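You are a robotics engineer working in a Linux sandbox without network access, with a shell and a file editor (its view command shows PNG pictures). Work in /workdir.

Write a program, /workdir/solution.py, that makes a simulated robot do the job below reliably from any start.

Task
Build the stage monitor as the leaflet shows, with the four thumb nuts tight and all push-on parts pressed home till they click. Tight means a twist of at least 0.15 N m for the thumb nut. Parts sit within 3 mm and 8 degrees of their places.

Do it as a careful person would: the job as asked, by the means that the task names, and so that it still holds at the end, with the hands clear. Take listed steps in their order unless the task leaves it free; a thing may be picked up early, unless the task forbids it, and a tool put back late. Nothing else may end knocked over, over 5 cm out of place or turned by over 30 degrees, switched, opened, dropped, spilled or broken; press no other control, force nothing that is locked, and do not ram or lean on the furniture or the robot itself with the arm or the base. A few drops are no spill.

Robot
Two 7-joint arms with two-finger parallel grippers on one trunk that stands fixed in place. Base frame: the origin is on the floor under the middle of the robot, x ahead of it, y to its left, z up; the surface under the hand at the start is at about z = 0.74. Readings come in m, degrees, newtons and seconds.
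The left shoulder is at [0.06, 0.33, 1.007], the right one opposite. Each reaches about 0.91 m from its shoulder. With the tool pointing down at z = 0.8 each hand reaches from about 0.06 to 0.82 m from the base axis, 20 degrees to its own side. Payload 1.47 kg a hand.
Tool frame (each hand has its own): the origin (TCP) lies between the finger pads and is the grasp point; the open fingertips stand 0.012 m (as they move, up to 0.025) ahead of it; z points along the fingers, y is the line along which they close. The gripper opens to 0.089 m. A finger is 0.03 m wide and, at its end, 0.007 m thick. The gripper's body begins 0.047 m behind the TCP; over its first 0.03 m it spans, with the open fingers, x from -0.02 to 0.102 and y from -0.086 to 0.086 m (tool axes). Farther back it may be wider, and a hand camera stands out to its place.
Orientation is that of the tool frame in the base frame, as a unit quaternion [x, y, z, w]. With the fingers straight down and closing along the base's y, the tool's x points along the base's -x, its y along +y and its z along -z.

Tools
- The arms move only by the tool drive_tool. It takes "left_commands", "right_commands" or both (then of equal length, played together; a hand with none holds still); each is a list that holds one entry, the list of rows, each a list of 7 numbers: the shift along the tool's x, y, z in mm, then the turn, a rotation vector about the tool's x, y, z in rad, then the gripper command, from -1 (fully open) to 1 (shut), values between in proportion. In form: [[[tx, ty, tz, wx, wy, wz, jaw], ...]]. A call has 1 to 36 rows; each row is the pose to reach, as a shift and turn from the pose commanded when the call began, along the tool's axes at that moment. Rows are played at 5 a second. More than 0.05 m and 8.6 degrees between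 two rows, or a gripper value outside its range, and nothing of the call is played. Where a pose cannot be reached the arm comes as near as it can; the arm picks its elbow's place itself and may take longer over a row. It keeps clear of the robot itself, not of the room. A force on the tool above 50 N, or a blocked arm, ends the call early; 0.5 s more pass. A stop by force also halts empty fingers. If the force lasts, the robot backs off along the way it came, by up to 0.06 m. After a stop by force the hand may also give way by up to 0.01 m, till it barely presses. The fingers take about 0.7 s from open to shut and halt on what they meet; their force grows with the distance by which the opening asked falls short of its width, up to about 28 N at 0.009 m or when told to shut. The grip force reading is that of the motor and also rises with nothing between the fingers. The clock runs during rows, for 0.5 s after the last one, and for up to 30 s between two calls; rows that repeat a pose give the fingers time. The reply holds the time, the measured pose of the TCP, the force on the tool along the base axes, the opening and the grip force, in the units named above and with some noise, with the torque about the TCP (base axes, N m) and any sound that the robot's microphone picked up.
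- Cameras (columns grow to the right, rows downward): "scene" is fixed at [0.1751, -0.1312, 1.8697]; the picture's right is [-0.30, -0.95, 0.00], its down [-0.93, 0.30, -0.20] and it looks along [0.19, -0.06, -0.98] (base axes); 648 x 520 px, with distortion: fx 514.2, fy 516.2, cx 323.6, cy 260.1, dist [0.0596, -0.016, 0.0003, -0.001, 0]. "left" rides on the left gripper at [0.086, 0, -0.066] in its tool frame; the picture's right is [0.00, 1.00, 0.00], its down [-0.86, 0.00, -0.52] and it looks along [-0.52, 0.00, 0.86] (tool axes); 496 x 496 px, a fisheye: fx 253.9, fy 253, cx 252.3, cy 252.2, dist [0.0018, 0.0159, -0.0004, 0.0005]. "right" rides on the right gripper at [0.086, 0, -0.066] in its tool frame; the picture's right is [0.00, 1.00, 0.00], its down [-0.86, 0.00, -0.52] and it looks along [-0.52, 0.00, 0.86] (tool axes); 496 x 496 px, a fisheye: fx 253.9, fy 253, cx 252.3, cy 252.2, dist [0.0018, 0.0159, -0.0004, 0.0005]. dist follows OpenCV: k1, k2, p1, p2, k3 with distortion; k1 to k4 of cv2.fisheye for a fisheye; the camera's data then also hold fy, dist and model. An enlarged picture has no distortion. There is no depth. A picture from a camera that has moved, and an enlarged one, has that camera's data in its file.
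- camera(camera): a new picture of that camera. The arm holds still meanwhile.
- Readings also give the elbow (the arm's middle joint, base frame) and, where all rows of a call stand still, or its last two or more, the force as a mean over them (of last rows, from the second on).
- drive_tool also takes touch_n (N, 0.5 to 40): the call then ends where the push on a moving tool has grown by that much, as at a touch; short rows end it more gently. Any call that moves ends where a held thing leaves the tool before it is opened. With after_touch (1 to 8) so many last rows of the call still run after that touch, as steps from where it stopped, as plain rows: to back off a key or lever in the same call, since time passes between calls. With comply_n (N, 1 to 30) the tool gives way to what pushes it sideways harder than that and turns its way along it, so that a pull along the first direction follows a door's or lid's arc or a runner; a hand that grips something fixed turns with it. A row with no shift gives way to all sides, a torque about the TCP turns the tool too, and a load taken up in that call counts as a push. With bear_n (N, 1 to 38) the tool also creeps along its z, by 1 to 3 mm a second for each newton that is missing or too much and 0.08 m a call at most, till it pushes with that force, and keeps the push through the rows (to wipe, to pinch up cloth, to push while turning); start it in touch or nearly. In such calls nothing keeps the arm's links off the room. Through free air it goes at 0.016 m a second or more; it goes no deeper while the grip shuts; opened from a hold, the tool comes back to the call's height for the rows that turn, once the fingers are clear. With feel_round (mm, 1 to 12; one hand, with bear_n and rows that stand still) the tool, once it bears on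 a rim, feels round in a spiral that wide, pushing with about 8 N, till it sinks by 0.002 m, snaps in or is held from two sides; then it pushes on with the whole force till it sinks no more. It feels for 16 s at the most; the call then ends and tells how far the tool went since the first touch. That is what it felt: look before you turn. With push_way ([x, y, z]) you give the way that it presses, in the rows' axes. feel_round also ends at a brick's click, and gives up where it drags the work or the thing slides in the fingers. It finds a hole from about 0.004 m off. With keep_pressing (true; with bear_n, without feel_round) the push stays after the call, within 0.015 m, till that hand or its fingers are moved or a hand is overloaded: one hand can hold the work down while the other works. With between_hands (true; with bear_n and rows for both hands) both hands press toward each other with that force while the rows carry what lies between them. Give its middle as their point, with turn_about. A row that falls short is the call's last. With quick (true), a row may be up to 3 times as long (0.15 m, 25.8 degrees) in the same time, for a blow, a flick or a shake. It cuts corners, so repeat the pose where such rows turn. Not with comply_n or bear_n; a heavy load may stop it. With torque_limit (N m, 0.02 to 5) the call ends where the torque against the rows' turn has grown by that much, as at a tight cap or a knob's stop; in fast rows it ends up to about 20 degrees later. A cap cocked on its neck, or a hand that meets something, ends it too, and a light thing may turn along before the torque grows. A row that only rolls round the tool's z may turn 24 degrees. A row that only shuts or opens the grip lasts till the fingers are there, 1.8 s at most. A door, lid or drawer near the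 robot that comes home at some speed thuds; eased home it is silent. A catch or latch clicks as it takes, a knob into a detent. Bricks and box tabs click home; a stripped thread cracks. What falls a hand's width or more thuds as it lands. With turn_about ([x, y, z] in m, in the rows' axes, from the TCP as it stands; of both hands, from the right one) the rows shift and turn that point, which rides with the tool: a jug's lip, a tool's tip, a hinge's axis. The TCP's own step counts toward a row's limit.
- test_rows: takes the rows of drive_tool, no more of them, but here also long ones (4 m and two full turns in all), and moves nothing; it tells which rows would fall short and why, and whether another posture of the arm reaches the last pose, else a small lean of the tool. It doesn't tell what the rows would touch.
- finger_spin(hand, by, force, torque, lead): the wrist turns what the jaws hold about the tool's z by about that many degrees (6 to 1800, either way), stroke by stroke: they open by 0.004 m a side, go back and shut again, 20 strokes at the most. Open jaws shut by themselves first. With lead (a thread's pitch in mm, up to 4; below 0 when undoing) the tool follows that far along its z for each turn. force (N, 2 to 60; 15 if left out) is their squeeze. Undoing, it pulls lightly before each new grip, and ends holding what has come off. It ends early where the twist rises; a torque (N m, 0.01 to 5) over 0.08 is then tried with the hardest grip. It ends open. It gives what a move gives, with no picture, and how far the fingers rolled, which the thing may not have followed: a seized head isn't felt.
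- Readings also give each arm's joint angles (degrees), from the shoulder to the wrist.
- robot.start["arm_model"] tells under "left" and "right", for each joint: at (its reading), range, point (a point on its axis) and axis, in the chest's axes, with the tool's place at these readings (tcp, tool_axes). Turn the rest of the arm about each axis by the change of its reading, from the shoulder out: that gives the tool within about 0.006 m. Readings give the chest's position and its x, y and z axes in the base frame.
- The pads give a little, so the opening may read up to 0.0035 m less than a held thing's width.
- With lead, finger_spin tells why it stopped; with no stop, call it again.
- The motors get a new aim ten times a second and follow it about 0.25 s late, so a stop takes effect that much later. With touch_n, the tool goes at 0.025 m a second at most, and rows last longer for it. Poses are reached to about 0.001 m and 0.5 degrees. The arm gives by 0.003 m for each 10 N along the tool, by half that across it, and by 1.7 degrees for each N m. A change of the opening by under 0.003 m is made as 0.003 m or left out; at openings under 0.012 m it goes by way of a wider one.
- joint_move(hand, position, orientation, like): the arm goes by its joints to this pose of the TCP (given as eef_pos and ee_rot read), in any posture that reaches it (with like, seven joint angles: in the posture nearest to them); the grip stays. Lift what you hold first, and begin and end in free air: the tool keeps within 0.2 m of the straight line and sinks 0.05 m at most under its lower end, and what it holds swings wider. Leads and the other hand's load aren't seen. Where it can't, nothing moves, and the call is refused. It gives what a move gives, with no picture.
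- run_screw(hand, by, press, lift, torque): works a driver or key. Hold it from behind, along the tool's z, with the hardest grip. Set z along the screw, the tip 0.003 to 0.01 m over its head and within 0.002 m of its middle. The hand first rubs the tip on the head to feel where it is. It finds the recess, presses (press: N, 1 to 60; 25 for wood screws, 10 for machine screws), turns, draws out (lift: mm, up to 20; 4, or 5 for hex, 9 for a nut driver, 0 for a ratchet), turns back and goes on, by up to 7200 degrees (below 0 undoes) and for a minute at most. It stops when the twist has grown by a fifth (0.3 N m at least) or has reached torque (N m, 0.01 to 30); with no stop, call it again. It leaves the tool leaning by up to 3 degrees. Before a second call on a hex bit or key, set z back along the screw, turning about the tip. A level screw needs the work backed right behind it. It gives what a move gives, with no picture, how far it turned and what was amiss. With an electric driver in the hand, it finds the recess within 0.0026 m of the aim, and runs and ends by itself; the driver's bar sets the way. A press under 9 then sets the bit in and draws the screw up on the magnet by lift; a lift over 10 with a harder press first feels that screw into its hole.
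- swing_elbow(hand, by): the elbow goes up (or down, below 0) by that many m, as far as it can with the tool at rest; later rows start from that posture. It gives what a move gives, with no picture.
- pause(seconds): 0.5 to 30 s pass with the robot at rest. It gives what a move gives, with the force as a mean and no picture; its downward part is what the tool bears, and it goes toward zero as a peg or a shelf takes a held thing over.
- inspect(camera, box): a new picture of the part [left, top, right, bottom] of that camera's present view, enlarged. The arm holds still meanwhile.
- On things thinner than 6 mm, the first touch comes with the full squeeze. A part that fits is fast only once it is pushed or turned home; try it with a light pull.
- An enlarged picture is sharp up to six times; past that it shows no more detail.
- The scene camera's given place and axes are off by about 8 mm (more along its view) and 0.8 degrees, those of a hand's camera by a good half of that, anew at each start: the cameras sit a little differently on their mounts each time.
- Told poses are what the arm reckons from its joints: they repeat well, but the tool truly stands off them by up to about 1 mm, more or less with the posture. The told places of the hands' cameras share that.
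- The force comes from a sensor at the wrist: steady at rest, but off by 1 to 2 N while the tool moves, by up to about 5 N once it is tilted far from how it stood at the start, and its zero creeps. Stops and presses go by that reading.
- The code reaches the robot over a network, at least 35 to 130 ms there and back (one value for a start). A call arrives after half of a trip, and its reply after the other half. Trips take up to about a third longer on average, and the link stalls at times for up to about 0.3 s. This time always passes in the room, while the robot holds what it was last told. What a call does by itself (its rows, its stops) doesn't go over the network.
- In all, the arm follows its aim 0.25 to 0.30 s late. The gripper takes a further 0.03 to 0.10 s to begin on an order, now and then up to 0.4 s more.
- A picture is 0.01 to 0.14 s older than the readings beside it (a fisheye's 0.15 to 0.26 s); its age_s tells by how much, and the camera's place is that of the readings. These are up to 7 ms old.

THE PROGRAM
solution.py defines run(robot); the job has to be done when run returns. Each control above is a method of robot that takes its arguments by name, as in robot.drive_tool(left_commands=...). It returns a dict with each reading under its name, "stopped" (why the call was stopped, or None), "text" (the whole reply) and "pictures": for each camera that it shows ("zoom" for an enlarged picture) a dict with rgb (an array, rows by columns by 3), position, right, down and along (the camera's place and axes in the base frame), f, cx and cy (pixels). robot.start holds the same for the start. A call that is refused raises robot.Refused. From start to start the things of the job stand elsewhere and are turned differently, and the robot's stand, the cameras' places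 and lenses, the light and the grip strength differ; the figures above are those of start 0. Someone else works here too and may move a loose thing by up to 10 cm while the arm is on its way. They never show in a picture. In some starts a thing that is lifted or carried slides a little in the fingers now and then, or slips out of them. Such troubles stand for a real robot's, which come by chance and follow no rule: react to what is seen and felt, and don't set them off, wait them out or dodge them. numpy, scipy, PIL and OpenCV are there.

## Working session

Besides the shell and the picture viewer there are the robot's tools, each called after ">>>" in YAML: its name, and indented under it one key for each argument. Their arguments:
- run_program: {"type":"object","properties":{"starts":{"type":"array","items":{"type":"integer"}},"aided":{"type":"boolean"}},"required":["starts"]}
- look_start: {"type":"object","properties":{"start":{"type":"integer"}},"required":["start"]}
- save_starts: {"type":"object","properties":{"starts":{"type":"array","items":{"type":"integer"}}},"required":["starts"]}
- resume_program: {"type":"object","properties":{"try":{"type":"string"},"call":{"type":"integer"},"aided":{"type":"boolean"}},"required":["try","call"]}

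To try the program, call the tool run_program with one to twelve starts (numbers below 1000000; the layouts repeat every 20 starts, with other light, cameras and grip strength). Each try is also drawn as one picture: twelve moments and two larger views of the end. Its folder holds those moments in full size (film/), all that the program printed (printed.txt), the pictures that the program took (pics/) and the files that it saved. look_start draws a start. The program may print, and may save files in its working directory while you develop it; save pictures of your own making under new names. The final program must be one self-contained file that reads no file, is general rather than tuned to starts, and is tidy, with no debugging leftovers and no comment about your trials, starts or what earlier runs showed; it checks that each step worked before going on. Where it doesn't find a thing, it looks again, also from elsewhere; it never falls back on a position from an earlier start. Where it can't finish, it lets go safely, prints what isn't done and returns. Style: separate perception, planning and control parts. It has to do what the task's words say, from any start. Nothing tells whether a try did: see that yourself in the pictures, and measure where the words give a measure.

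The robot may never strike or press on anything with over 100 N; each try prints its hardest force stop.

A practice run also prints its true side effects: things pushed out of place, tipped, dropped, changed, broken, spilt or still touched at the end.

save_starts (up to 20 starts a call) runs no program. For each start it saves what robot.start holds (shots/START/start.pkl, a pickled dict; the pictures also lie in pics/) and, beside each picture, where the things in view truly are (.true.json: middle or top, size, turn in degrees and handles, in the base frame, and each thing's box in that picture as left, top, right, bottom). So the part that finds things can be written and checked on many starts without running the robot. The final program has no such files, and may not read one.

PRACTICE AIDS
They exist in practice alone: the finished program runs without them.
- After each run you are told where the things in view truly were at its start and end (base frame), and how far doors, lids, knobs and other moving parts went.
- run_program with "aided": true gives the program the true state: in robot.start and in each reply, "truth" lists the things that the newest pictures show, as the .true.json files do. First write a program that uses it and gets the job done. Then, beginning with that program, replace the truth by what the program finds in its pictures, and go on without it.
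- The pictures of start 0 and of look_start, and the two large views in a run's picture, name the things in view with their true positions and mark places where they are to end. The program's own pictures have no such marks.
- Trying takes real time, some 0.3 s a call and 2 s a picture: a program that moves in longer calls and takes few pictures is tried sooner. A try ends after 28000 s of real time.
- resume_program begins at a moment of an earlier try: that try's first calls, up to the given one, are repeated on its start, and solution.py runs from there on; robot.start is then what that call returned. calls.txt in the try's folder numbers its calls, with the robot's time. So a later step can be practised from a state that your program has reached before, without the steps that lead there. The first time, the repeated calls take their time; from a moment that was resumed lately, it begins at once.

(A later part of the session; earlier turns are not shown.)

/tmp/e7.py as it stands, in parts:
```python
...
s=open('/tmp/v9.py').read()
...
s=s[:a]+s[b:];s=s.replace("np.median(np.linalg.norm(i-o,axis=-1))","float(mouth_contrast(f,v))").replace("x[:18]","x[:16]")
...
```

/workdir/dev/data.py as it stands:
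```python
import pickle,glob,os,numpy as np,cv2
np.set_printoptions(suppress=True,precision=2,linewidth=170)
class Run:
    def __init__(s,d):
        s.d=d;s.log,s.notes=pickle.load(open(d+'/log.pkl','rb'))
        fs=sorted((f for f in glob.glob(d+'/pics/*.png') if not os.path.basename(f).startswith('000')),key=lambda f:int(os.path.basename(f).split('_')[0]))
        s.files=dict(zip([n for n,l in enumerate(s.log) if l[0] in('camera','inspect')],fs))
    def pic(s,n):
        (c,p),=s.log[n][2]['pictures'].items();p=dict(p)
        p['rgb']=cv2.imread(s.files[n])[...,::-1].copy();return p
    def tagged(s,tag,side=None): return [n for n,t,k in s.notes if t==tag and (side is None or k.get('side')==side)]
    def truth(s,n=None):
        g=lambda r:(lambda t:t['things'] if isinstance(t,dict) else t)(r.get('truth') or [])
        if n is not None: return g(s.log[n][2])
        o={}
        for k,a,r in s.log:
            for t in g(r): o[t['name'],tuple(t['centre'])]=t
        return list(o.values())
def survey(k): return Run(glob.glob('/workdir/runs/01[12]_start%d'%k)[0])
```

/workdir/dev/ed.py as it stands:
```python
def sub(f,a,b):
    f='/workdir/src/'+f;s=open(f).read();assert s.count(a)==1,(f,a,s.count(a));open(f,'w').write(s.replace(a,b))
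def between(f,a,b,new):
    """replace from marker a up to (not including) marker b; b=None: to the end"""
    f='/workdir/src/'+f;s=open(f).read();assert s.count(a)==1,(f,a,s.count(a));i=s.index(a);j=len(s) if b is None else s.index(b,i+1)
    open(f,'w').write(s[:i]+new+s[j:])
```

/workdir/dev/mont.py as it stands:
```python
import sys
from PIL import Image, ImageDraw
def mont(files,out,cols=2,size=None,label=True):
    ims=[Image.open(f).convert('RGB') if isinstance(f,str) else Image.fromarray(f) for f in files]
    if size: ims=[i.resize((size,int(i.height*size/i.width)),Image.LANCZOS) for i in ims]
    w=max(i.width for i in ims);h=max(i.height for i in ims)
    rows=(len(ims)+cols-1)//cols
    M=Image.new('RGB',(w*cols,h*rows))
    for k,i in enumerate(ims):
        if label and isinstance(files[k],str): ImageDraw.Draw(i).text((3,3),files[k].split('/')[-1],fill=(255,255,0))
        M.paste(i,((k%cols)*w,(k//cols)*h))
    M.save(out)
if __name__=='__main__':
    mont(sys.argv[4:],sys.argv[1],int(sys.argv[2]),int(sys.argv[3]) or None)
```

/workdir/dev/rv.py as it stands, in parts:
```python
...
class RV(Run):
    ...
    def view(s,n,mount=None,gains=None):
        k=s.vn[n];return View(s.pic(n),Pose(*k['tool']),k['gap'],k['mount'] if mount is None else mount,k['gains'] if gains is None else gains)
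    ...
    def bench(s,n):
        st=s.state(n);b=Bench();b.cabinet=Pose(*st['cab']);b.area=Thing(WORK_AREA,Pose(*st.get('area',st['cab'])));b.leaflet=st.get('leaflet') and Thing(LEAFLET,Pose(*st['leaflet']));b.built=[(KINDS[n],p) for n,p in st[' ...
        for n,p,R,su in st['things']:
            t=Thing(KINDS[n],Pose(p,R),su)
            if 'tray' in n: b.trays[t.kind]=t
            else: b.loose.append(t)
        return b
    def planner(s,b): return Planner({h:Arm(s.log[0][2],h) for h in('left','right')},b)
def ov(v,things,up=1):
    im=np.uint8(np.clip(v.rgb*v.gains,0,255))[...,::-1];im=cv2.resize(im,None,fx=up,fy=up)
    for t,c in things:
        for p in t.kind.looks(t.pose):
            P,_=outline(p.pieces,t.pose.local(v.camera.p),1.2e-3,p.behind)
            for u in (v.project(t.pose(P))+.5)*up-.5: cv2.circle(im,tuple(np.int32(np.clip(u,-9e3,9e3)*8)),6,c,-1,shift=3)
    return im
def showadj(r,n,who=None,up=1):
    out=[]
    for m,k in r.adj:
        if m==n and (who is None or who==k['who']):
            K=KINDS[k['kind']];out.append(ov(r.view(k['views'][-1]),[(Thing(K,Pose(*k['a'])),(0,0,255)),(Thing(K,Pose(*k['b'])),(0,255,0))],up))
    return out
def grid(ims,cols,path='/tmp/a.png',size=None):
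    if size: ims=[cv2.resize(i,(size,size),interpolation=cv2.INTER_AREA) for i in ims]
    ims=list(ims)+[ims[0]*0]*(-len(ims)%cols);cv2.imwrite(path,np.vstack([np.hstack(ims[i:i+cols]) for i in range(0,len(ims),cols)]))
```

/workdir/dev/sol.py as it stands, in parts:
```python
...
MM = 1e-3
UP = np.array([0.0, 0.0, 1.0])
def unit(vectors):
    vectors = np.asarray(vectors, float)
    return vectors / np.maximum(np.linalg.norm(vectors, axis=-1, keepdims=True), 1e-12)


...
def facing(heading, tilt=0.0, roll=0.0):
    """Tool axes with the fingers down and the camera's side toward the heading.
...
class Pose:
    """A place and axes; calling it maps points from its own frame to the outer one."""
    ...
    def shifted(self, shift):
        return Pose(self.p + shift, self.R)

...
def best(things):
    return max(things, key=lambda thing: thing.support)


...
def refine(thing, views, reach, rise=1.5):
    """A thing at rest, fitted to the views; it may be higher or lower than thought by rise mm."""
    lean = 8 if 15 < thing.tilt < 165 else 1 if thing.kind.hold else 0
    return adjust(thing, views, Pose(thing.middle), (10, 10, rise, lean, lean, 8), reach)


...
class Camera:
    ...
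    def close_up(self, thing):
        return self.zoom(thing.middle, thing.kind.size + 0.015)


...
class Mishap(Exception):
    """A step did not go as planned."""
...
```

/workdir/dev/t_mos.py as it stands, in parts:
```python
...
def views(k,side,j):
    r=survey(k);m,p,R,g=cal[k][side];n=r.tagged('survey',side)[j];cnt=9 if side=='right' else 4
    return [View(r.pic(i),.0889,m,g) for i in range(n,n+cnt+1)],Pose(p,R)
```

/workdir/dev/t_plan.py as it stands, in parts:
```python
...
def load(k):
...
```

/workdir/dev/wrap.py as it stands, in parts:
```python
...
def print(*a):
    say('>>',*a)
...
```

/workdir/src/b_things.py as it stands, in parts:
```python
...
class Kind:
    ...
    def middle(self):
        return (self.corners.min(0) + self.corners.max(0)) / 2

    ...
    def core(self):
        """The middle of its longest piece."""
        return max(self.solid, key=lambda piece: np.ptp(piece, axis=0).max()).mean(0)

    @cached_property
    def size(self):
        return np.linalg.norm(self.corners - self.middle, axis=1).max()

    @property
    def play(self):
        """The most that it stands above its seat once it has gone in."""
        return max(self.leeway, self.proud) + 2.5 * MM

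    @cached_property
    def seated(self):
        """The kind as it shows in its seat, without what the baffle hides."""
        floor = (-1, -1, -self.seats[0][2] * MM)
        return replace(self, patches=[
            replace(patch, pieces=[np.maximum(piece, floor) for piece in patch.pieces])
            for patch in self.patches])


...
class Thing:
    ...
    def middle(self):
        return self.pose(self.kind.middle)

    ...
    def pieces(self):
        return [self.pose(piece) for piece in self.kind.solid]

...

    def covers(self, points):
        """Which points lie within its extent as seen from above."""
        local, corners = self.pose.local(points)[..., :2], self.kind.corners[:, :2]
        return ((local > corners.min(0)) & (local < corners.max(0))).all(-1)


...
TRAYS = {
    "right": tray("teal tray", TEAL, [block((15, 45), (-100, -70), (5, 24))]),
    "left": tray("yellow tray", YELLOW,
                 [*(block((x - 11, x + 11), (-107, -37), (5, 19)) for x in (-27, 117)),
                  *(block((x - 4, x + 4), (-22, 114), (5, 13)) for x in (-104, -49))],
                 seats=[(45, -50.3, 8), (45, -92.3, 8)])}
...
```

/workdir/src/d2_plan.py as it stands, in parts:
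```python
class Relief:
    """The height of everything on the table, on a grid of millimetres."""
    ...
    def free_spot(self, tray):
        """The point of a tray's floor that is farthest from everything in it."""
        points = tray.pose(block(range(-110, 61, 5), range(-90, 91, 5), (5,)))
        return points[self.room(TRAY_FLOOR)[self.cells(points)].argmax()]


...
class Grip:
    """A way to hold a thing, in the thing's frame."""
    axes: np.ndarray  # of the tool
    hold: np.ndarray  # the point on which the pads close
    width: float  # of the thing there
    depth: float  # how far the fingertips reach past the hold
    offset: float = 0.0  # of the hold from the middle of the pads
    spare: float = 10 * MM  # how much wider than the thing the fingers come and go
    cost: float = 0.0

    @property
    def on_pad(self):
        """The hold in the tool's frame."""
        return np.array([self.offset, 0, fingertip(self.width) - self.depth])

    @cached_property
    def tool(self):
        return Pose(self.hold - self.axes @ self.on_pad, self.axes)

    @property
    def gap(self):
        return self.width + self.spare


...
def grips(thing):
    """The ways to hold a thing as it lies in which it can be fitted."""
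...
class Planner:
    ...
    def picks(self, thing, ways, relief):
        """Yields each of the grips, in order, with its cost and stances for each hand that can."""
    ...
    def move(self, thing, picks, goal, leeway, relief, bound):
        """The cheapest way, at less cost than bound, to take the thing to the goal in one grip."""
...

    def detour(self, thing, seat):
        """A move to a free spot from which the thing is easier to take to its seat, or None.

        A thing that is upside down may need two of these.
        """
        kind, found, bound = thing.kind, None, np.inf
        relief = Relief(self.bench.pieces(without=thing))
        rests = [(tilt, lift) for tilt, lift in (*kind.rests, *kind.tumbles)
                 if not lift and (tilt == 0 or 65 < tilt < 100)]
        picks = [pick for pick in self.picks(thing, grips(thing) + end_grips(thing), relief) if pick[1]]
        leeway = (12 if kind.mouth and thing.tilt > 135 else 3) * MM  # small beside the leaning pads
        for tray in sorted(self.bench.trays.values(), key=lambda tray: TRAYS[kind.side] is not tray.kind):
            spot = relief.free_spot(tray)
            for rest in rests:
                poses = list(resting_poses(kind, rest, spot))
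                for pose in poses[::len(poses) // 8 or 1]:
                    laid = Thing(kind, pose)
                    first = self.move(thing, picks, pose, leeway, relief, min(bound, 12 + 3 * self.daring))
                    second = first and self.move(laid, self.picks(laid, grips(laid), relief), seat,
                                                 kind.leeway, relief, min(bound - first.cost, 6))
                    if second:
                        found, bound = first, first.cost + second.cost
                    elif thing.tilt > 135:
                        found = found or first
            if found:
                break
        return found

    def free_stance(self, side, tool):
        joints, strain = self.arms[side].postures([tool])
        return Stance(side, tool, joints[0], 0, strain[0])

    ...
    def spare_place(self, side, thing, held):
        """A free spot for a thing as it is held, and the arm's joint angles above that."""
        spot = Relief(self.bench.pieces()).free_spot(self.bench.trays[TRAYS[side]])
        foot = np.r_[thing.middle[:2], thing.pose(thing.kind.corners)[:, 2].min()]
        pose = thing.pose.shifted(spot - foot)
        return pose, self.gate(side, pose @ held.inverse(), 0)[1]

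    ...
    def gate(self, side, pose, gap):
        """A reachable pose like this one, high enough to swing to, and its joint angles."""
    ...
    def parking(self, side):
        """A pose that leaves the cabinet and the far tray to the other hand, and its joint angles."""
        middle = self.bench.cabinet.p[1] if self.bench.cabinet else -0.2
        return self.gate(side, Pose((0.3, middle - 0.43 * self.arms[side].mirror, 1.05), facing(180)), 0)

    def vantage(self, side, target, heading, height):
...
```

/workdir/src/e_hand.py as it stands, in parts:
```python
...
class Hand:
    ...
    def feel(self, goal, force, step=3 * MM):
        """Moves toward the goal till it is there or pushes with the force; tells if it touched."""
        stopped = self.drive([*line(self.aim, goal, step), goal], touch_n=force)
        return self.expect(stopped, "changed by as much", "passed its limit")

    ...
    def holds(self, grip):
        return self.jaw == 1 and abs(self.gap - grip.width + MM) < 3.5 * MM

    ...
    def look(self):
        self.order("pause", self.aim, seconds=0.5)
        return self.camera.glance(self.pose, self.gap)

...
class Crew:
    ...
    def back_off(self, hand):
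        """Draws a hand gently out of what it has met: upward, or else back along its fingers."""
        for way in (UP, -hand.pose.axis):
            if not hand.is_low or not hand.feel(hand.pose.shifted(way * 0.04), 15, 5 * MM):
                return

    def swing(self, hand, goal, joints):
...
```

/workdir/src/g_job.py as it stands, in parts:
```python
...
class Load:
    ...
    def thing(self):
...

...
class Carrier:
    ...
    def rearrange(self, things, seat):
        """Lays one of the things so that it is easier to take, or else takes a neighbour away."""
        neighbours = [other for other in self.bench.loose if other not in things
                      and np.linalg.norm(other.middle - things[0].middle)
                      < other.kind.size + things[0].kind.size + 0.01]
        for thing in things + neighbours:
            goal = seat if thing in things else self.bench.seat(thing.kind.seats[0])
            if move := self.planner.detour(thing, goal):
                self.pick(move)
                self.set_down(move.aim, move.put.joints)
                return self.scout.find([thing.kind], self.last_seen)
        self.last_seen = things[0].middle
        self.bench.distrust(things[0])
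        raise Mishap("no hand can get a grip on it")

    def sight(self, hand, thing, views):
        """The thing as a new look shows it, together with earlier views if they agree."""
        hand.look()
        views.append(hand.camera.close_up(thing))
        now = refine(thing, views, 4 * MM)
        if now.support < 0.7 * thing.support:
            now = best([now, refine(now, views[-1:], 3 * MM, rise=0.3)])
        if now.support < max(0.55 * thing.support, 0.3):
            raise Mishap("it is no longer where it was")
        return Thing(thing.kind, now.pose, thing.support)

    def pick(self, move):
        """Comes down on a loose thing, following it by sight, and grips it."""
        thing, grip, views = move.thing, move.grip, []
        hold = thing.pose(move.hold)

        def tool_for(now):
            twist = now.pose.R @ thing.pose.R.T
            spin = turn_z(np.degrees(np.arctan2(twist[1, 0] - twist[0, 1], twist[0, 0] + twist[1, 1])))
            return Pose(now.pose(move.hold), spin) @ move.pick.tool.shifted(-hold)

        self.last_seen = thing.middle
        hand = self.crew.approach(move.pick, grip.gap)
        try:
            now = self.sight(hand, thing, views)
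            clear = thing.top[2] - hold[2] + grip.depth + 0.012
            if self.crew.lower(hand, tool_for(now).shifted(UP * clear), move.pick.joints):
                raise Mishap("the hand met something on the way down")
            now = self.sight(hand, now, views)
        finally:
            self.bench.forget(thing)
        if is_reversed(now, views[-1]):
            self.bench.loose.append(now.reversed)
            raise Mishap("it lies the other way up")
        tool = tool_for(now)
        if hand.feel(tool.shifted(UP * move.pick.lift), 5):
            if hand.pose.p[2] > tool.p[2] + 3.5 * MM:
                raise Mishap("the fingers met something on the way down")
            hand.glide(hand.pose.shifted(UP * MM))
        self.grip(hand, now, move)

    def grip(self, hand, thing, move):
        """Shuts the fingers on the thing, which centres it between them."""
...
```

```bash
cd /workdir; for s in 110 114 117; do echo "## $s"; n=$(grep -a -n "out of reach" runs/022_start$s/log.txt | head -1 | cut -d: -f1); sed -n "$((n-12)),$((n+6))p" runs/022_start$s/log.txt | cut -c1-330; done
```

```text
## 110
# fit cabinet [494] s0.93 [0.1 -0.0 -0.7] [0.0 0.0 0.1] at [491.1 -204.0 797.8] t0
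# fit cabinet [494] s0.93 [0.1 -0.0 -0.7] [0.0 0.0 0.1] at [491.0 -204.0 797.8] t0
# fit cabinet [494] s0.94 [0.0 -0.1 -0.1] [0.0 0.0 0.0] at [491.1 -204.1 797.7] t0
# sight_load bumper [495] s0.16 [-0.0 0.0 -0.0] [0.0 -0.0 -0.0] at [411.3 -70.2 862.1] t0
# sight_load bumper [495] s1.00 [-2.3 0.2 -1.1] [0.0 -0.6 -0.0] at [410.8 -69.0 859.9] t0
# sight_load bumper [495] s0.97 [-0.1 0.1 -0.5] [0.0 -0.4 0.0] at [411.1 -69.7 859.1] t0
# sight_load bumper [495] s0.53 [0.7 0.1 0.2] [-0.0 0.2 -0.1] at [411.2 -70.5 856.8] t1
496 643 r drive p [406.6, -52.1, 871.0] h-75 t85 F [1, 1, 0] gap 21.2   
497 645 r drive p [407.3, -52.4, 860.2] h-75 t85 F [1, 1, 1] gap 21.2 {'touch_n': 4} TOUCH 
#    feel 4 short 2.2 side [0.1 -0.4] T
# LETGO bumper [412 -71 848] t0 s1.00 above aim 0.7
498 646 r drive p [407.3, -52.4, 860.2] h-76 t85 F [1, 1, 0] gap 32.4   
499 651 r drive p [407.0, -52.7, 944.1] h7 t90 F [1, 1, 0] gap 32.4   ['right hand out of reach, approached as far as the arm can: row 14 (row 14: the arm would meet the other arm; short by 0.004 m and 1.0 degrees)']
# >> bumper: the right hand's move ended early: out of reach
500 652 r drive p [407.0, -52.4, 958.7] h7 t90 F [1, 1, -1] gap 32.4 {'touch_n': 15}  ['right hand out of reach, approached as far as the arm can: row 4 (row 4: the arm would meet the other arm; short by 0.003 m and 0.0 degrees)']
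# >> bumper: the right hand's move ended early: out of reach
501 653 r drive p [407.0, -52.5, 958.5] h7 t90 F [1, 1, -1] gap 32.4 {'touch_n': 15}  ['right hand out of reach, approached as far as the arm can: row 1 (row 1: the arm would meet the other arm; short by 0.004 m and 0.0 degrees)']
# >> bumper: the right hand's move ended early: out of reach
502 654 r drive p [407.0, -52.5, 958.5] h7 t90 F [1, 1, -1] gap 32.4 {'touch_n': 15}  ['right hand out of reach, approached as far as the arm can: row 1 (row 1: the arm would meet the other arm; short by 0.004 m and 0.0 degrees)']
## 114
473 712 r drive p [358.4, -54.3, 877.9] h-72 t70 F [0, 0, 1] gap 21.6 {'touch_n': 8}  
474 713 r pause p [358.4, -54.2, 878.1] h-72 t70 F [0, 0, 1] gap 21.6 {'seconds': 0.5}  
# fit cabinet [475] s0.98 [-0.3 0.5 0.1] [0.0 0.0 0.1] at [442.3 -203.8 798.6] t0
# fit cabinet [475] s0.98 [-0.3 0.6 0.1] [0.0 0.0 0.1] at [442.3 -203.8 798.6] t0
# fit cabinet [475] s0.98 [-0.0 0.0 0.0] [0.0 0.0 0.0] at [442.3 -203.8 798.6] t0
# sight_load bumper [476] s1.00 [-0.5 -0.5 -0.2] [0.0 -0.3 0.2] at [363.3 -72.3 862.3] t1
477 714 r drive p [358.9, -54.0, 875.7] h-71 t71 F [0, 0, 1] gap 21.6   
478 715 r drive p [358.4, -50.8, 875.0] h-74 t70 F [0, 0, 1] gap 21.6   
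479 718 r drive p [358.8, -50.6, 866.4] h-74 t70 F [0, 0, 2] gap 21.6 {'touch_n': 4} TOUCH 
#    feel 4 short 3.9 side [-0.0 0.7] T
# LETGO bumper [364 -69 851] t0 s1.00 above aim 2.5
480 719 r drive p [358.8, -50.6, 866.4] h-74 t70 F [0, 0, 2] gap 32.1   
481 722 r drive p [358.2, -50.7, 914.5] h-52 t75 F [0, 0, 1] gap 32.1   ['right hand out of reach, approached as far as the arm can: row 9 (row 9: the arm would meet the other arm; short by 0.006 m and 1.0 degrees)']
# >> bumper: the right hand's move ended early: out of reach
482 722 r drive p [358.3, -50.7, 914.6] h-52 t75 F [0, 0, 1] gap 32.1 {'touch_n': 15}  ['right hand out of reach, approached as far as the arm can: row 1 (row 1: the arm would meet the other arm; short by 0.004 m and 0.0 degrees)']
# >> bumper: the right hand's move ended early: out of reach
483 723 r drive p [358.3, -50.7, 914.6] h-52 t75 F [0, 0, 1] gap 32.1 {'touch_n': 15}  ['right hand out of reach, approached as far as the arm can: row 1 (row 1: the arm would meet the other arm; short by 0.004 m and 0.0 degrees)']
# >> bumper: the right hand's move ended early: out of reach
484 724 r drive p [358.3, -50.7, 914.6] h-52 t75 F [0, 0, 1] gap 32.1 {'touch_n': 15}  ['right hand out of reach, approached as far as the arm can: row 1 (row 1: the arm would meet the other arm; short by 0.004 m and 0.0 degrees)']
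## 117
531 705 r drive p [457.3, -104.7, 870.2] h103 t92 F [0, -2, -2] gap 21.6 {'touch_n': 8}  
532 706 r pause p [457.2, -104.7, 870.4] h105 t92 F [0, -2, -2] gap 22.1 {'seconds': 0.5}  
# fit cabinet [533] s0.95 [0.0 0.7 0.5] [0.0 0.0 0.1] at [540.5 -254.0 799.0] t0
# fit cabinet [533] s0.95 [-0.0 0.7 0.6] [0.0 0.0 0.1] at [540.5 -254.0 799.1] t0
# fit cabinet [533] s0.94 [0.1 0.2 0.1] [0.0 0.0 -0.1] at [540.4 -253.9 799.2] t0
# sight_load bumper [534] s1.00 [-1.0 -0.1 -0.2] [-0.0 -0.6 0.0] at [461.8 -120.7 861.5] t1
535 707 r drive p [457.4, -104.5, 869.2] h106 t93 F [0, -2, -2] gap 22.1   
536 709 r drive p [457.1, -104.4, 861.5] h105 t93 F [-1, -2, -2] gap 22.1 {'touch_n': 4} TOUCH 
#    feel 4 short 5.7 side [0.4 -0.4] T
537 727 r drive p [456.3, -103.1, 857.1] h110 t94 F [4, -1, 5] gap 22.1 {'bear_n': 8, 'feel_round': 3.0, 'push_way': [-0.9985720152971239, -0.000353748484827332, -0.0534210176564463]}  ['the right tool went since the first touch: [-0.0006, 0.0013, -0.0007]']
# LETGO bumper [460 -120 849] t1 s1.00 above aim 0.7
538 728 r drive p [456.4, -103.1, 857.2] h109 t94 F [-1, -2, -2] gap 31.6   
539 730 r drive p [454.6, -102.6, 978.8] h109 t95 F [0, -2, -2] gap 31.6   ['right hand out of reach, approached as far as the arm can: row 7 (row 7: the arm would meet the other arm; short by 0.019 m and 0.0 degrees)']
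# >> bumper: the right hand's move ended early: out of reach
540 731 r drive p [454.7, -102.6, 979.0] h109 t95 F [0, -2, -2] gap 31.6 {'touch_n': 15}  ['right hand out of reach, approached as far as the arm can: row 1 (row 1: the arm would meet the other arm; short by 0.004 m and 0.0 degrees)']
# >> bumper: the right hand's move ended early: out of reach
541 732 r drive p [454.7, -102.8, 979.5] h109 t95 F [0, -2, -2] gap 31.6 {'touch_n': 15}  ['right hand out of reach, approached as far as the arm can: row 1 (row 1: the arm would meet the other arm; short by 0.005 m and 0.0 degrees)']
# >> bumper: the right hand's move ended early: out of reach
542 732 r drive p [454.8, -102.8, 979.5] h109 t95 F [0, -2, -2] gap 31.6 {'touch_n': 15}  ['right hand out of reach, approached as far as the arm can: row 1 (row 1: the arm would meet the other arm; short by 0.004 m and 0.0 degrees)']
```

```bash
cd /workdir; ls runs/022_start110/film | head -20; python3 -c "
import cv2,glob,numpy as np
a=[cv2.resize(cv2.imread(f),(560,450)) for f in [sorted(glob.glob('runs/022_start%d/film/*'%s))[k] for s,k in((110,-1),(113,0),(117,-1),(117,-2))]]
cv2.imwrite('/tmp/a.png',np.vstack([np.hstack(a[:2]),np.hstack(a[2:])]))"
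```

```text
00_0s.png
01_34s.png
02_69s.png
03_96s.png
04_128s.png
05_165s.png
06_241s.png
07_303s.png
08_378s.png
09_470s.png
10_653s.png
11_766s.png
```

View /tmp/a.png

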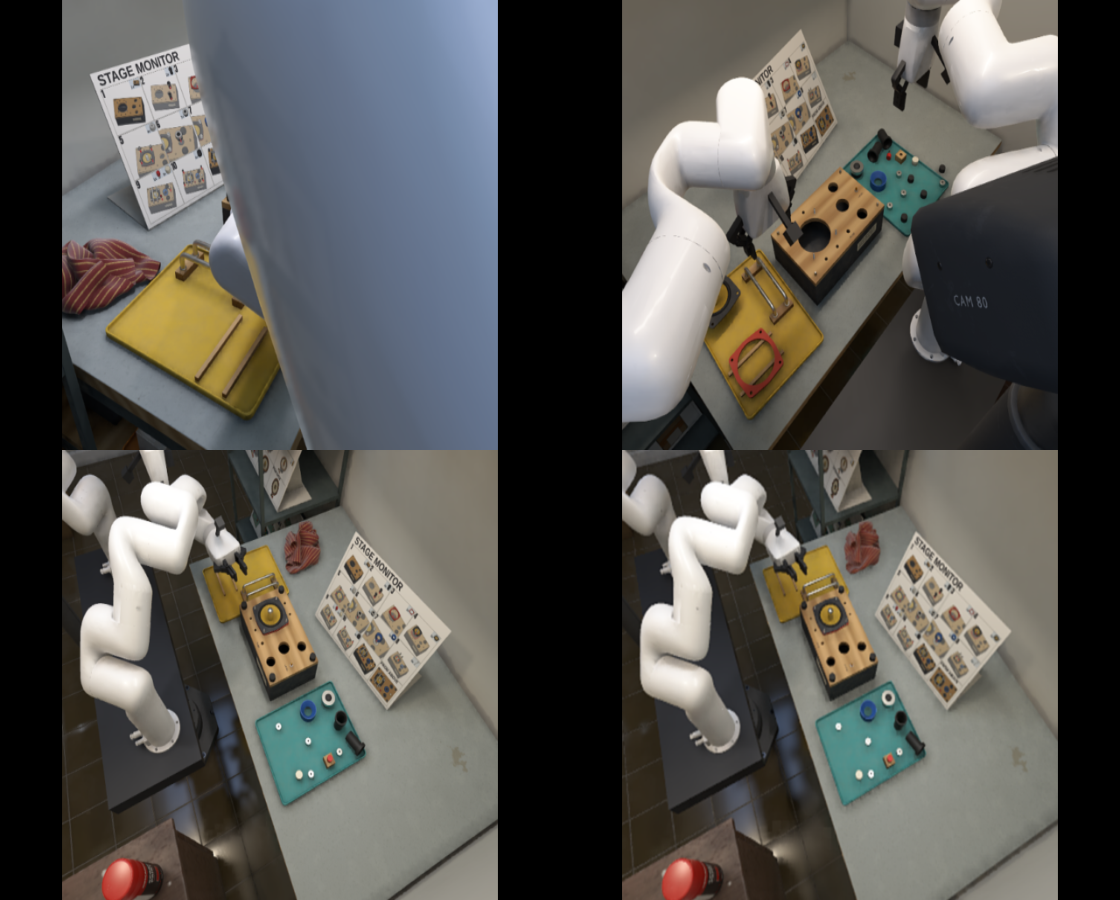

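```bash
cd /workdir; for s in 112 113 121; do echo "## $s"; awk '/DROPPED fuse/{f=1} f' runs/022_start$s/log.txt | grep -a "study fuse\|admit fuse\|>> fuse\|PICK\|DROPPED" | cut -c1-150 | head -14; done; echo; echo "## 120"; awk '/==== bumper \(-79, 134/{f=1} f' runs/022_start120/log.txt | grep -a "^# " | grep -av "fit cab\|search" | cut -c1-150 | head -14;  awk '/==== thumb nut \(45, 17/{f=1} f' runs/022_start120/log.txt | grep -a "admit\|>>" | cut -c1-150 | head -8; echo "## 118";  awk '/==== thumb nut \(45, 17/{f=1} f' runs/022_start118/log.txt | grep -a "^# \|spin" | grep -av "fit cab\|search" | cut -c1-250 | head -44; cat > /tmp/t2.py <<'E'
import pickle,glob,numpy as np
P=[]
for d in glob.glob('/workdir/runs/0[12][0-9]_start*/log.pkl'):
    try: s=pickle.load(open(d,'rb'))[0][0][2]
    except Exception: continue
    P.append([*s['left_eef_pos'],*s['right_eef_pos']])
P=np.array(P);print(len(P),P.min(0),P.max(0));print(P[np.argsort(-P[:,1])[:5]])
E
dev/py /tmp/t2.py
```

```text
## 112
# DROPPED fuse [393 -435 849] t58 s1.00 row 11 gap 0.0
# >> fuse: dropped on purpose
# study fuse [372 -508 761] t180 s0.78 [1076, 1080, 1084] -> fuse [372 -509 761] t180 s0.90 3.7s
# admit fuse [372 -509 761] t180 s0.90
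# >> fuse: no hand can get a grip on it
# study fuse [371 -509 761] t180 s0.81 [1160, 1164, 1168] -> fuse [372 -509 761] t180 s0.92 3.6s
# admit fuse [372 -509 761] t180 s0.92
# >> fuse: no hand can get a grip on it
# study fuse [372 -508 761] t180 s0.84 [1232, 1236, 1240] -> fuse [372 -509 762] t180 s0.88 3.9s
# admit fuse [372 -509 762] t180 s0.88
# >> fuse: no hand can get a grip on it
# study fuse [371 -509 761] t180 s0.73 [1294, 1298, 1302] -> fuse [372 -509 761] t179 s0.91 3.6s
# admit fuse [372 -509 761] t179 s0.91
# >> fuse: no hand can get a grip on it
## 113
# DROPPED fuse [443 -567 826] t61 s1.00 row 7 gap 0.0
# >> fuse: dropped on purpose
# study fuse [458 -301 854] t110 s0.42 [692, 696, 700] -> fuse [451 -294 851] t99 s0.22 1.3s
# study fuse [465 -294 848] t88 s0.37 [704, 708, 712] -> fuse [466 -294 847] t89 s0.15 0.1s
# study fuse [383 -250 854] t109 s0.42 [779, 783, 787] -> fuse [384 -251 853] t39 s0.11 1.7s
# study fuse [388 -281 851] t59 s0.37 [791, 795, 799] -> fuse [396 -292 853] t37 s0.31 3.0s
# study fuse [382 -237 854] t111 s0.40 [817, 821, 825] -> fuse [377 -232 868] t81 s0.20 1.4s
# study fuse [383 -208 851] t60 s0.37 [829, 833, 837] -> fuse [387 -201 855] t38 s0.13 1.5s
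# study fuse [625 -28 757] t0 s0.49 [864, 868, 872] -> fuse [628 -16 755] t25 s0.38 3.5s
# study fuse [625 -28 757] t0 s0.46 [876, 880, 884] -> fuse [628 -18 751] t57 s0.42 4.0s
# study fuse [650 11 751] t60 s0.53 [900, 904, 908] -> fuse [646 11 748] t77 s0.53 3.6s
# study fuse [632 -10 751] t60 s0.50 [913, 917, 921] -> fuse [632 -1 754] t83 s0.44 3.6s
# study fuse [627 -34 757] t0 s0.52 [936, 940, 944] -> fuse [639 -26 749] t79 s0.44 4.0s
# study fuse [628 -6 753] t109 s0.51 [948, 952, 956] -> fuse [628 -4 754] t40 s0.38 3.6s
## 121
# DROPPED fuse [460 -515 794] t90 s1.00 row 5 gap 0.0
# >> fuse: dropped on purpose
# study fuse [498 -534 761] t180 s0.75 [588, 592, 596] -> fuse [498 -534 761] t179 s0.76 3.0s
# admit fuse [498 -534 761] t179 s0.76
# PICK r [524 -531 753] t0 c0.7(g0.2 p0.4 u0.0) gap33 h0/30 t0/0 lift0.0
# >> fuse: no hand can get a grip on it
# study fuse [566 -194 848] t87 s0.40 [730, 734, 738] -> fuse [565 -192 849] t87 s0.16 0.1s
# study fuse [576 -196 851] t61 s0.35 [742, 746, 750] -> fuse [576 -196 851] t61 s0.02 0.2s
# study fuse [501 -540 753] t86 s0.90 [810, 814, 818] -> fuse [498 -534 761] t179 s0.87 3.6s
# admit fuse [498 -534 761] t179 s0.87
# >> fuse: no hand can get a grip on it
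# study fuse [562 -194 848] t87 s0.40 [908, 912, 916] -> fuse [561 -194 850] t86 s0.10 0.1s
# study fuse [590 -184 857] t0 s0.37 [920, 924, 928] -> fuse [587 -177 849] t81 s0.32 1.2s
# study fuse [747 60 748] t89 s0.49 [1021, 1025, 1029] -> fuse [748 61 750] t88 s0.41 4.6s

## 120
# ==== bumper (-79, 134, 0) call 661 t 972
# PICK r [434 -379 749] t2 c6.9(g3.5 p3.0 u0.3) gap32 h-90/-45 t27/25 lift0.0
# sight bumper [666] s0.73 [-0.1 -0.2 -0.1] [0.0 0.0 -0.1] at [434.2 -379.6 749.0] t2
# sight bumper [666, 671] s0.16 [0.0 0.1 -0.2] [0.0 0.0 -0.0] at [434.2 -379.5 748.8] t2
# sight bumper [671] s0.16 [0.1 0.7 -0.0] [-0.0 0.0 -0.0] at [434.3 -378.8 748.8] t2
# >> bumper: it is no longer where it was
# ==== bumper (-79, 134, 0) call 672 t 989
# study bumper [434 -379 748] t0 s0.93 [702, 706, 710] -> bumper [434 -379 749] t2 s0.81 2.3s
# admit bumper [434 -379 749] t2 s0.81
# PICK r [434 -379 749] t2 c7.2(g3.5 p3.3 u0.3) gap32 h90/165 t27/25 lift0.0
# sight bumper [715] s0.98 [0.0 -0.4 -0.0] [-0.0 -0.0 0.1] at [434.1 -379.8 748.7] t2
# sight bumper [715, 720] s0.00 [-0.0 -0.0 -0.0] [-0.0 -0.0 0.1] at [434.1 -379.8 748.6] t2
# sight bumper [720] s0.00 [-0.0 -0.0 0.0] [0.0 0.0 0.0] at [434.1 -379.8 748.6] t2
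# >> bumper: it is no longer where it was
# >> thumb nut: no hand can get a grip on it
# admit thumb nut [435 -379 752] t18 s0.55
# >> thumb nut: no hand can get a grip on it
# admit thumb nut [435 -379 752] t18 s0.55
# >> thumb nut: no hand can get a grip on it
# admit thumb nut [393 -98 855] t0 s0.96
# admit thumb nut [393 -186 856] t23 s0.73
# admit thumb nut [392 -100 856] t20 s0.71
## 118
# ==== thumb nut (45, 17, 8.5) call 1057 t 1956
# PICK r [648 -637 747] t1 c2.4(g0.8 p1.1 u0.3) gap31 h-1/15 t1/0 lift0.0
# sight thumb nut [1062] s0.99 [-0.4 -0.1 0.2] [-0.0 -0.0 0.2] at [647.6 -637.1 747.0] t1
# sight thumb nut [1062, 1067] s0.96 [0.1 0.1 0.3] [-0.0 0.0 -0.1] at [647.8 -636.9 747.2] t1
# reversed? False t1 slant 39 mode None
#    feel 5 short 0.1 side [-0.2 -0.4] 
# DROPPED thumb nut [619 -537 822] t0 s1.00 row 4 gap 0.0
# >> thumb nut: dropped on purpose
# LETGO thumb nut [619 -537 822] t0 s1.00 above aim -32.0
# ==== thumb nut (45, 17, 8.5) call 1073 t 1979
# study thumb nut [668 -589 746] t0 s0.96 [1092, 1096, 1100] -> thumb nut [668 -589 746] t1 s0.87 2.5s
# admit thumb nut [668 -589 746] t1 s0.87
# PICK r [668 -589 746] t1 c0.5(g0.0 p0.1 u0.3) gap31 h-166/-135 t1/0 lift0.0
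# sight thumb nut [1105] s0.91 [0.2 -0.2 -0.0] [-0.0 0.0 0.1] at [668.4 -589.3 746.1] t1
# sight thumb nut [1105, 1110] s0.82 [-0.0 0.1 1.0] [-0.0 -0.0 0.2] at [668.3 -589.3 747.2] t1
# reversed? True t1 slant 37 mode None
# >> thumb nut: it lies the other way up
# ==== thumb nut (45, 17, 8.5) call 1111 t 2021
# PICK r [668 -589 747] t179 c7.0(g4.8 p1.1 u0.8) gap31 h30/-77 t40/50 lift9.4
# sight thumb nut [1117] s0.88 [0.2 -0.2 -0.0] [-0.0 0.0 0.0] at [668.6 -589.4 747.1] t179
# sight thumb nut [1117, 1122] s0.78 [0.2 0.1 -0.2] [-0.0 0.0 -0.3] at [668.8 -589.4 746.9] t179
# reversed? False t179 slant 177 mode None
#    feel 5 short 0.2 side [-0.3 -0.7] 
# SETDOWN [417.2 -586.3 755.0]
#    feel 4 short 11.7 side [-0.0 -0.2] T
# LETGO thumb nut [416 -581 763] t90 s1.00 above aim 7.7
# study thumb nut [418 -581 755] t89 s0.88 [1144, 1148, 1152] -> thumb nut [418 -582 756] t86 s0.77 2.0s
# admit thumb nut [418 -582 756] t86 s0.77
# PICK r [418 -582 756] t86 c2.3(g0.8 p0.1 u1.0) gap31 h-81/60 t14/72 lift1.5
# sight thumb nut [1157] s0.93 [0.2 -0.3 0.1] [3.4 0.5 0.0] at [417.9 -582.2 756.3] t89
# sight thumb nut [1157, 1162] s0.94 [0.3 0.2 -0.4] [0.6 0.0 -0.1] at [418.1 -582.0 755.8] t90
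# reversed? False t90 slant 38 mode None
#    feel 5 short 0.2 side [-0.1 -0.4] 
# sight_load thumb nut [1170] s0.99 [-0.6 0.1 -0.2] [-0.0 0.2 0.0] at [535.6 -236.0 868.4] t0
#    feel 4 short 1.1 side [0.1 -0.3] T
# LETGO thumb nut [534 -236 855] t0 s1.00 above aim 0.9
# seated thumb nut 1179 True s0.94 [0.6 -0.2 -0.0] t0.1
#    feel 4 short 6.1 side [0.3 -0.1] T
# gauge 1.1 clicks 0
#    feel 5 short -0.4 side [-0.4 -0.3] 
# >> thumb nut: it turns without getting tight
# seated thumb nut 1195 True s0.94 [0.7 0.7 0.0] t0.1
# ==== thumb nut (45, 17, 8.5) call 1195 t 2422
# seated thumb nut 1201 True s0.95 [0.3 0.9 2.1] t0.1
102 [ 0.3843 -0.0861  0.9976  0.186  -0.7106  1.0186] [ 5.0390e-01 -7.0000e-04  1.1261e+00  4.5230e-01 -3.6220e-01  1.1287e+00]
[[ 4.6270e-01 -7.0000e-04  1.0986e+00  3.5220e-01 -5.3930e-01  1.0261e+00]
 [ 4.6260e-01 -2.8000e-03  1.0434e+00  4.2530e-01 -4.7940e-01  1.0693e+00]
 [ 4.6330e-01 -3.1000e-03  1.0199e+00  4.0370e-01 -4.9800e-01  1.0316e+00]
 [ 4.6260e-01 -5.7000e-03  1.1044e+00  3.8370e-01 -5.1330e-01  1.0852e+00]
 [ 4.6260e-01 -5.9000e-03  1.0845e+00  3.5090e-01 -5.3590e-01  1.1013e+00]]
```

```bash
cd /workdir; cat > /tmp/t3.py <<'E'
from rv import *
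r=RV('022_start118');ims=[]
for n in(1067,1110,1122,1162,1170,1179,1201):
    print(n,[(t['centre'],t['tilt'],t['yaw']) for t in r.truth(n) if t['name']=='thumb nut'])
for n in (1110,1162,1179): ims.append(ov(r.view(n),[]))
r=RV('022_start120')
for n in (671,720): ims+=showadj(r,n)[:1]
ims.append(cv2.imread(sorted(glob.glob('/workdir/runs/022_start113/film/*'))[-1]))
grid(ims,3,size=420)
E
dev/py /tmp/t3.py; grep -a "gauge" runs/022_start11[1258]/log.txt | awk '{print $3}' | tr '\n' ' '
```

```text
1067 [([0.444, -0.236, 0.854], 0, -68.0), ([0.647, -0.638, 0.746], 0, -172.0), ([0.535, -0.146, 0.854], 0, 52.0), ([0.445, -0.146, 0.854], 0, -122.0)]
1110 []
1122 []
1162 [([0.444, -0.236, 0.854], 0, -68.0), ([0.417, -0.581, 0.755], 90, -172.0), ([0.535, -0.146, 0.854], 0, 52.0), ([0.445, -0.146, 0.854], 0, -122.0)]
1170 [([0.444, -0.236, 0.854], 0, -68.0), ([0.536, -0.236, 0.868], 180, 5.0), ([0.535, -0.146, 0.854], 0, 52.0), ([0.445, -0.146, 0.854], 0, -122.0)]
1179 [([0.444, -0.236, 0.854], 0, -68.0), ([0.535, -0.236, 0.854], 180, 5.0), ([0.535, -0.146, 0.854], 0, 52.0), ([0.445, -0.146, 0.854], 0, -122.0)]
1201 [([0.444, -0.236, 0.854], 0, -68.0), ([0.535, -0.236, 0.854], 180, -36.0), ([0.535, -0.146, 0.854], 0, 52.0), ([0.445, -0.145, 0.854], 0, -122.0)]
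1.9 0.8 1.8 0.7 2.0 0.8 2.1 0.8 6.4 0.9 6.1 1.8 1.8 6.4 1.7 1.5 6.3 1.4 1.5 6.1 1.5 1.5 2.9 1.6 1.8 0.5 1.7 0.2 1.3 -0.1 6.2 1.3 1.4 5.9 1.1 1.0 6.2 1.5 1.5 5.7 1.1 1.1 2.4 1.0 1.7 0.6 0.7 0.9 1.4 0.2 1.8 0.7 5.8 0.3 6.1 1.3 1.4 5.5 0.8 0.6 5.7 1.0 0.9 5.7 1.0 0.9 2.5 1.5 1.6 0.6 1.2 0.0 1.7 0.6 1.5 0.4 5.8 0.4 5.7 1.0 1.1 5.1 0.6 0.6 5.8 1.0 1.2 1.1 1.0 0.6 1.3 1.3 
```

View /tmp/a.png

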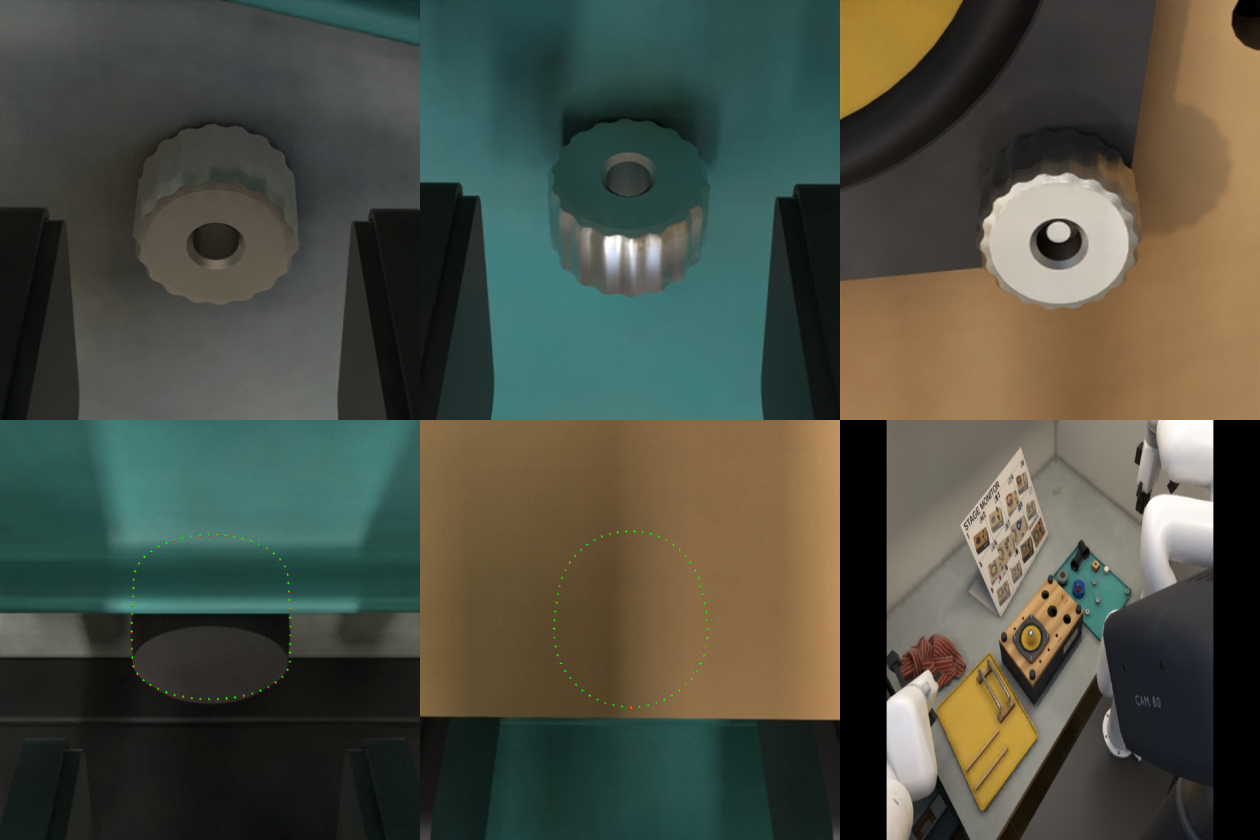

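```bash
cd /workdir; cat > /tmp/e.py <<'E'
from ed import *
sub('d2_plan.py','''        return self.gate(side, Pose((0.3, middle - 0.43 * self.arms[side].mirror, 1.05), facing(180)), 0)
''','''        place = (0.26, middle + 0.68, 1.05) if side == "left" else (0.3, middle - 0.43, 1.05)
        return self.gate(side, Pose(place, facing(180)), 0)
''')
sub('d2_plan.py','''    cost: float = 0.0

    @property
    def on_pad''','''    cost: float = 0.0
    give: float = 4.5 * MM  # how much less than the width the opening may read

    @property
    def on_pad''')
sub('e_hand.py','abs(self.gap - grip.width + MM) < 3.5 * MM','-grip.give < self.gap - grip.width < 2.5 * MM')
sub('d2_plan.py','''        leeway = (12 if kind.mouth and thing.tilt > 135 else 3) * MM  # small beside the leaning pads
        for tray in sorted(self.bench.trays.values(), key=lambda tray: TRAYS[kind.side] is not tray.kind):
            spot = relief.free_spot(tray)
            for rest in rests:
''','''        leeway = (12 if kind.size < 0.02 and thing.tilt > 135 else 3) * MM  # the leaning pads are wider
        for spot in self.free_spots(kind, relief):
            for rest in rests:
''')
sub('d2_plan.py','''    def detour(self, thing, seat):
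''','''    def free_spots(self, kind, relief):
        """The freest point of each tray, first of the one that the kind comes in."""
        trays = sorted(self.bench.trays.values(), key=lambda tray: tray.kind is not TRAYS[kind.side])
        return map(relief.free_spot, trays)

    def detour(self, thing, seat):
''')
sub('d2_plan.py','''    def free_stance(self''','''    def rescue(self, thing):
        """A move that takes a round thing out of a tight corner to a free spot, or None.

        It is taken like a ball, from any side, and may turn as the fingers shut.
        """
        kind, relief = thing.kind, Relief(self.bench.pieces(without=thing))
        ball, width = Thing(kind, Pose(thing.middle - kind.middle)), 2 * kind.size
        ways = [replace(grip, hold=kind.middle, width=width, give=width - 6 * MM) for grip in grips(ball)]
        for spot in () if kind.symmetry else self.free_spots(kind, relief):
            goal = ball.pose.shifted(spot - thing.foot)
            if move := self.move(ball, self.picks(ball, ways, relief), goal, 6 * MM, relief, 15):
                return replace(move, thing=thing)
        return None

    def free_stance(self''')
sub('d2_plan.py','''        foot = np.r_[thing.middle[:2], thing.pose(thing.kind.corners)[:, 2].min()]
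        pose = thing.pose.shifted(spot - foot)
''','''        pose = thing.pose.shifted(spot - thing.foot)
''')
sub('b_things.py','''    def covers(self, points):''','''    @property
    def foot(self):
        """The point under its middle that is level with its lowest part."""
        return np.r_[self.middle[:2], self.pose(self.kind.corners)[:, 2].min()]

    def covers(self, points):''')
sub('e_hand.py','''        """Draws a hand gently out of what it has met: upward, or else back along its fingers."""
        for way in (UP, -hand.pose.axis):
            if not hand.is_low or not hand.feel(hand.pose.shifted(way * 0.04), 15, 5 * MM):
                return
''','''        """Draws a hand gently out of what it has met: up, along its fingers or toward its shoulder."""
        for way in (UP, -hand.pose.axis, unit(hand.arm.shoulder - hand.pose.p)):
            with suppress(Mishap):
                if not hand.is_low or not hand.feel(hand.pose.shifted(way * 0.04), 15, 5 * MM):
                    return
''')
sub('g_job.py','''            if move := self.planner.detour(thing, goal):
''','''            if move := self.planner.detour(thing, goal) or self.planner.rescue(thing):
''')
between('g_job.py','    def sight(self, hand','    def pick(self','''    def sight(self, hand, thing, views):
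        """The thing as a new look shows it, together with the earlier views if they agree."""
        hand.look()
        view = hand.camera.close_up(thing)
        now = refine(thing, [*views, view], 4 * MM)
        if now.support < 0.7 * thing.support:
            now = best([now, refine(now, [view], 3 * MM, rise=0.3)])
        if now.support < max(0.55 * thing.support, 0.3):
            raise Mishap("it is no longer where it was")
        views.append(view)
        return Thing(thing.kind, now.pose, thing.support)

''')
sub('g_job.py','''            now = self.sight(hand, now, views)
        finally:''','''            with suppress(*[Mishap] * bool(self.planner.daring)):
                now = self.sight(hand, now, views)
        finally:''')
E
dev/py /tmp/e.py; sed -n '/def pick/,/def grip/p' src/g_job.py; cat dev/ed.py
```

```text
    def pick(self, move):
        """Comes down on a loose thing, following it by sight, and grips it."""
        thing, grip, views = move.thing, move.grip, []
        hold = thing.pose(move.hold)

        def tool_for(now):
            twist = now.pose.R @ thing.pose.R.T
            spin = turn_z(np.degrees(np.arctan2(twist[1, 0] - twist[0, 1], twist[0, 0] + twist[1, 1])))
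            return Pose(now.pose(move.hold), spin) @ move.pick.tool.shifted(-hold)

        self.last_seen = thing.middle
        hand = self.crew.approach(move.pick, grip.gap)
        try:
            now = self.sight(hand, thing, views)
            clear = thing.top[2] - hold[2] + grip.depth + 0.012
            if self.crew.lower(hand, tool_for(now).shifted(UP * clear), move.pick.joints):
                raise Mishap("the hand met something on the way down")
            with suppress(*[Mishap] * bool(self.planner.daring)):
                now = self.sight(hand, now, views)
        finally:
            self.bench.forget(thing)
        if is_reversed(now, views[-1]):
            self.bench.loose.append(now.reversed)
            raise Mishap("it lies the other way up")
        tool = tool_for(now)
        if hand.feel(tool.shifted(UP * move.pick.lift), 5):
            if hand.pose.p[2] > tool.p[2] + 3.5 * MM:
                raise Mishap("the fingers met something on the way down")
            hand.glide(hand.pose.shifted(UP * MM))
        self.grip(hand, now, move)

    def grip(self, hand, thing, move):
def sub(f,a,b):
    f='/workdir/src/'+f;s=open(f).read();assert s.count(a)==1,(f,a,s.count(a));open(f,'w').write(s.replace(a,b))
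def between(f,a,b,new):
    """replace from marker a up to (not including) marker b; b=None: to the end"""
    f='/workdir/src/'+f;s=open(f).read();assert s.count(a)==1,(f,a,s.count(a));i=s.index(a);j=len(s) if b is None else s.index(b,i+1)
    open(f,'w').write(s[:i]+new+s[j:])
```

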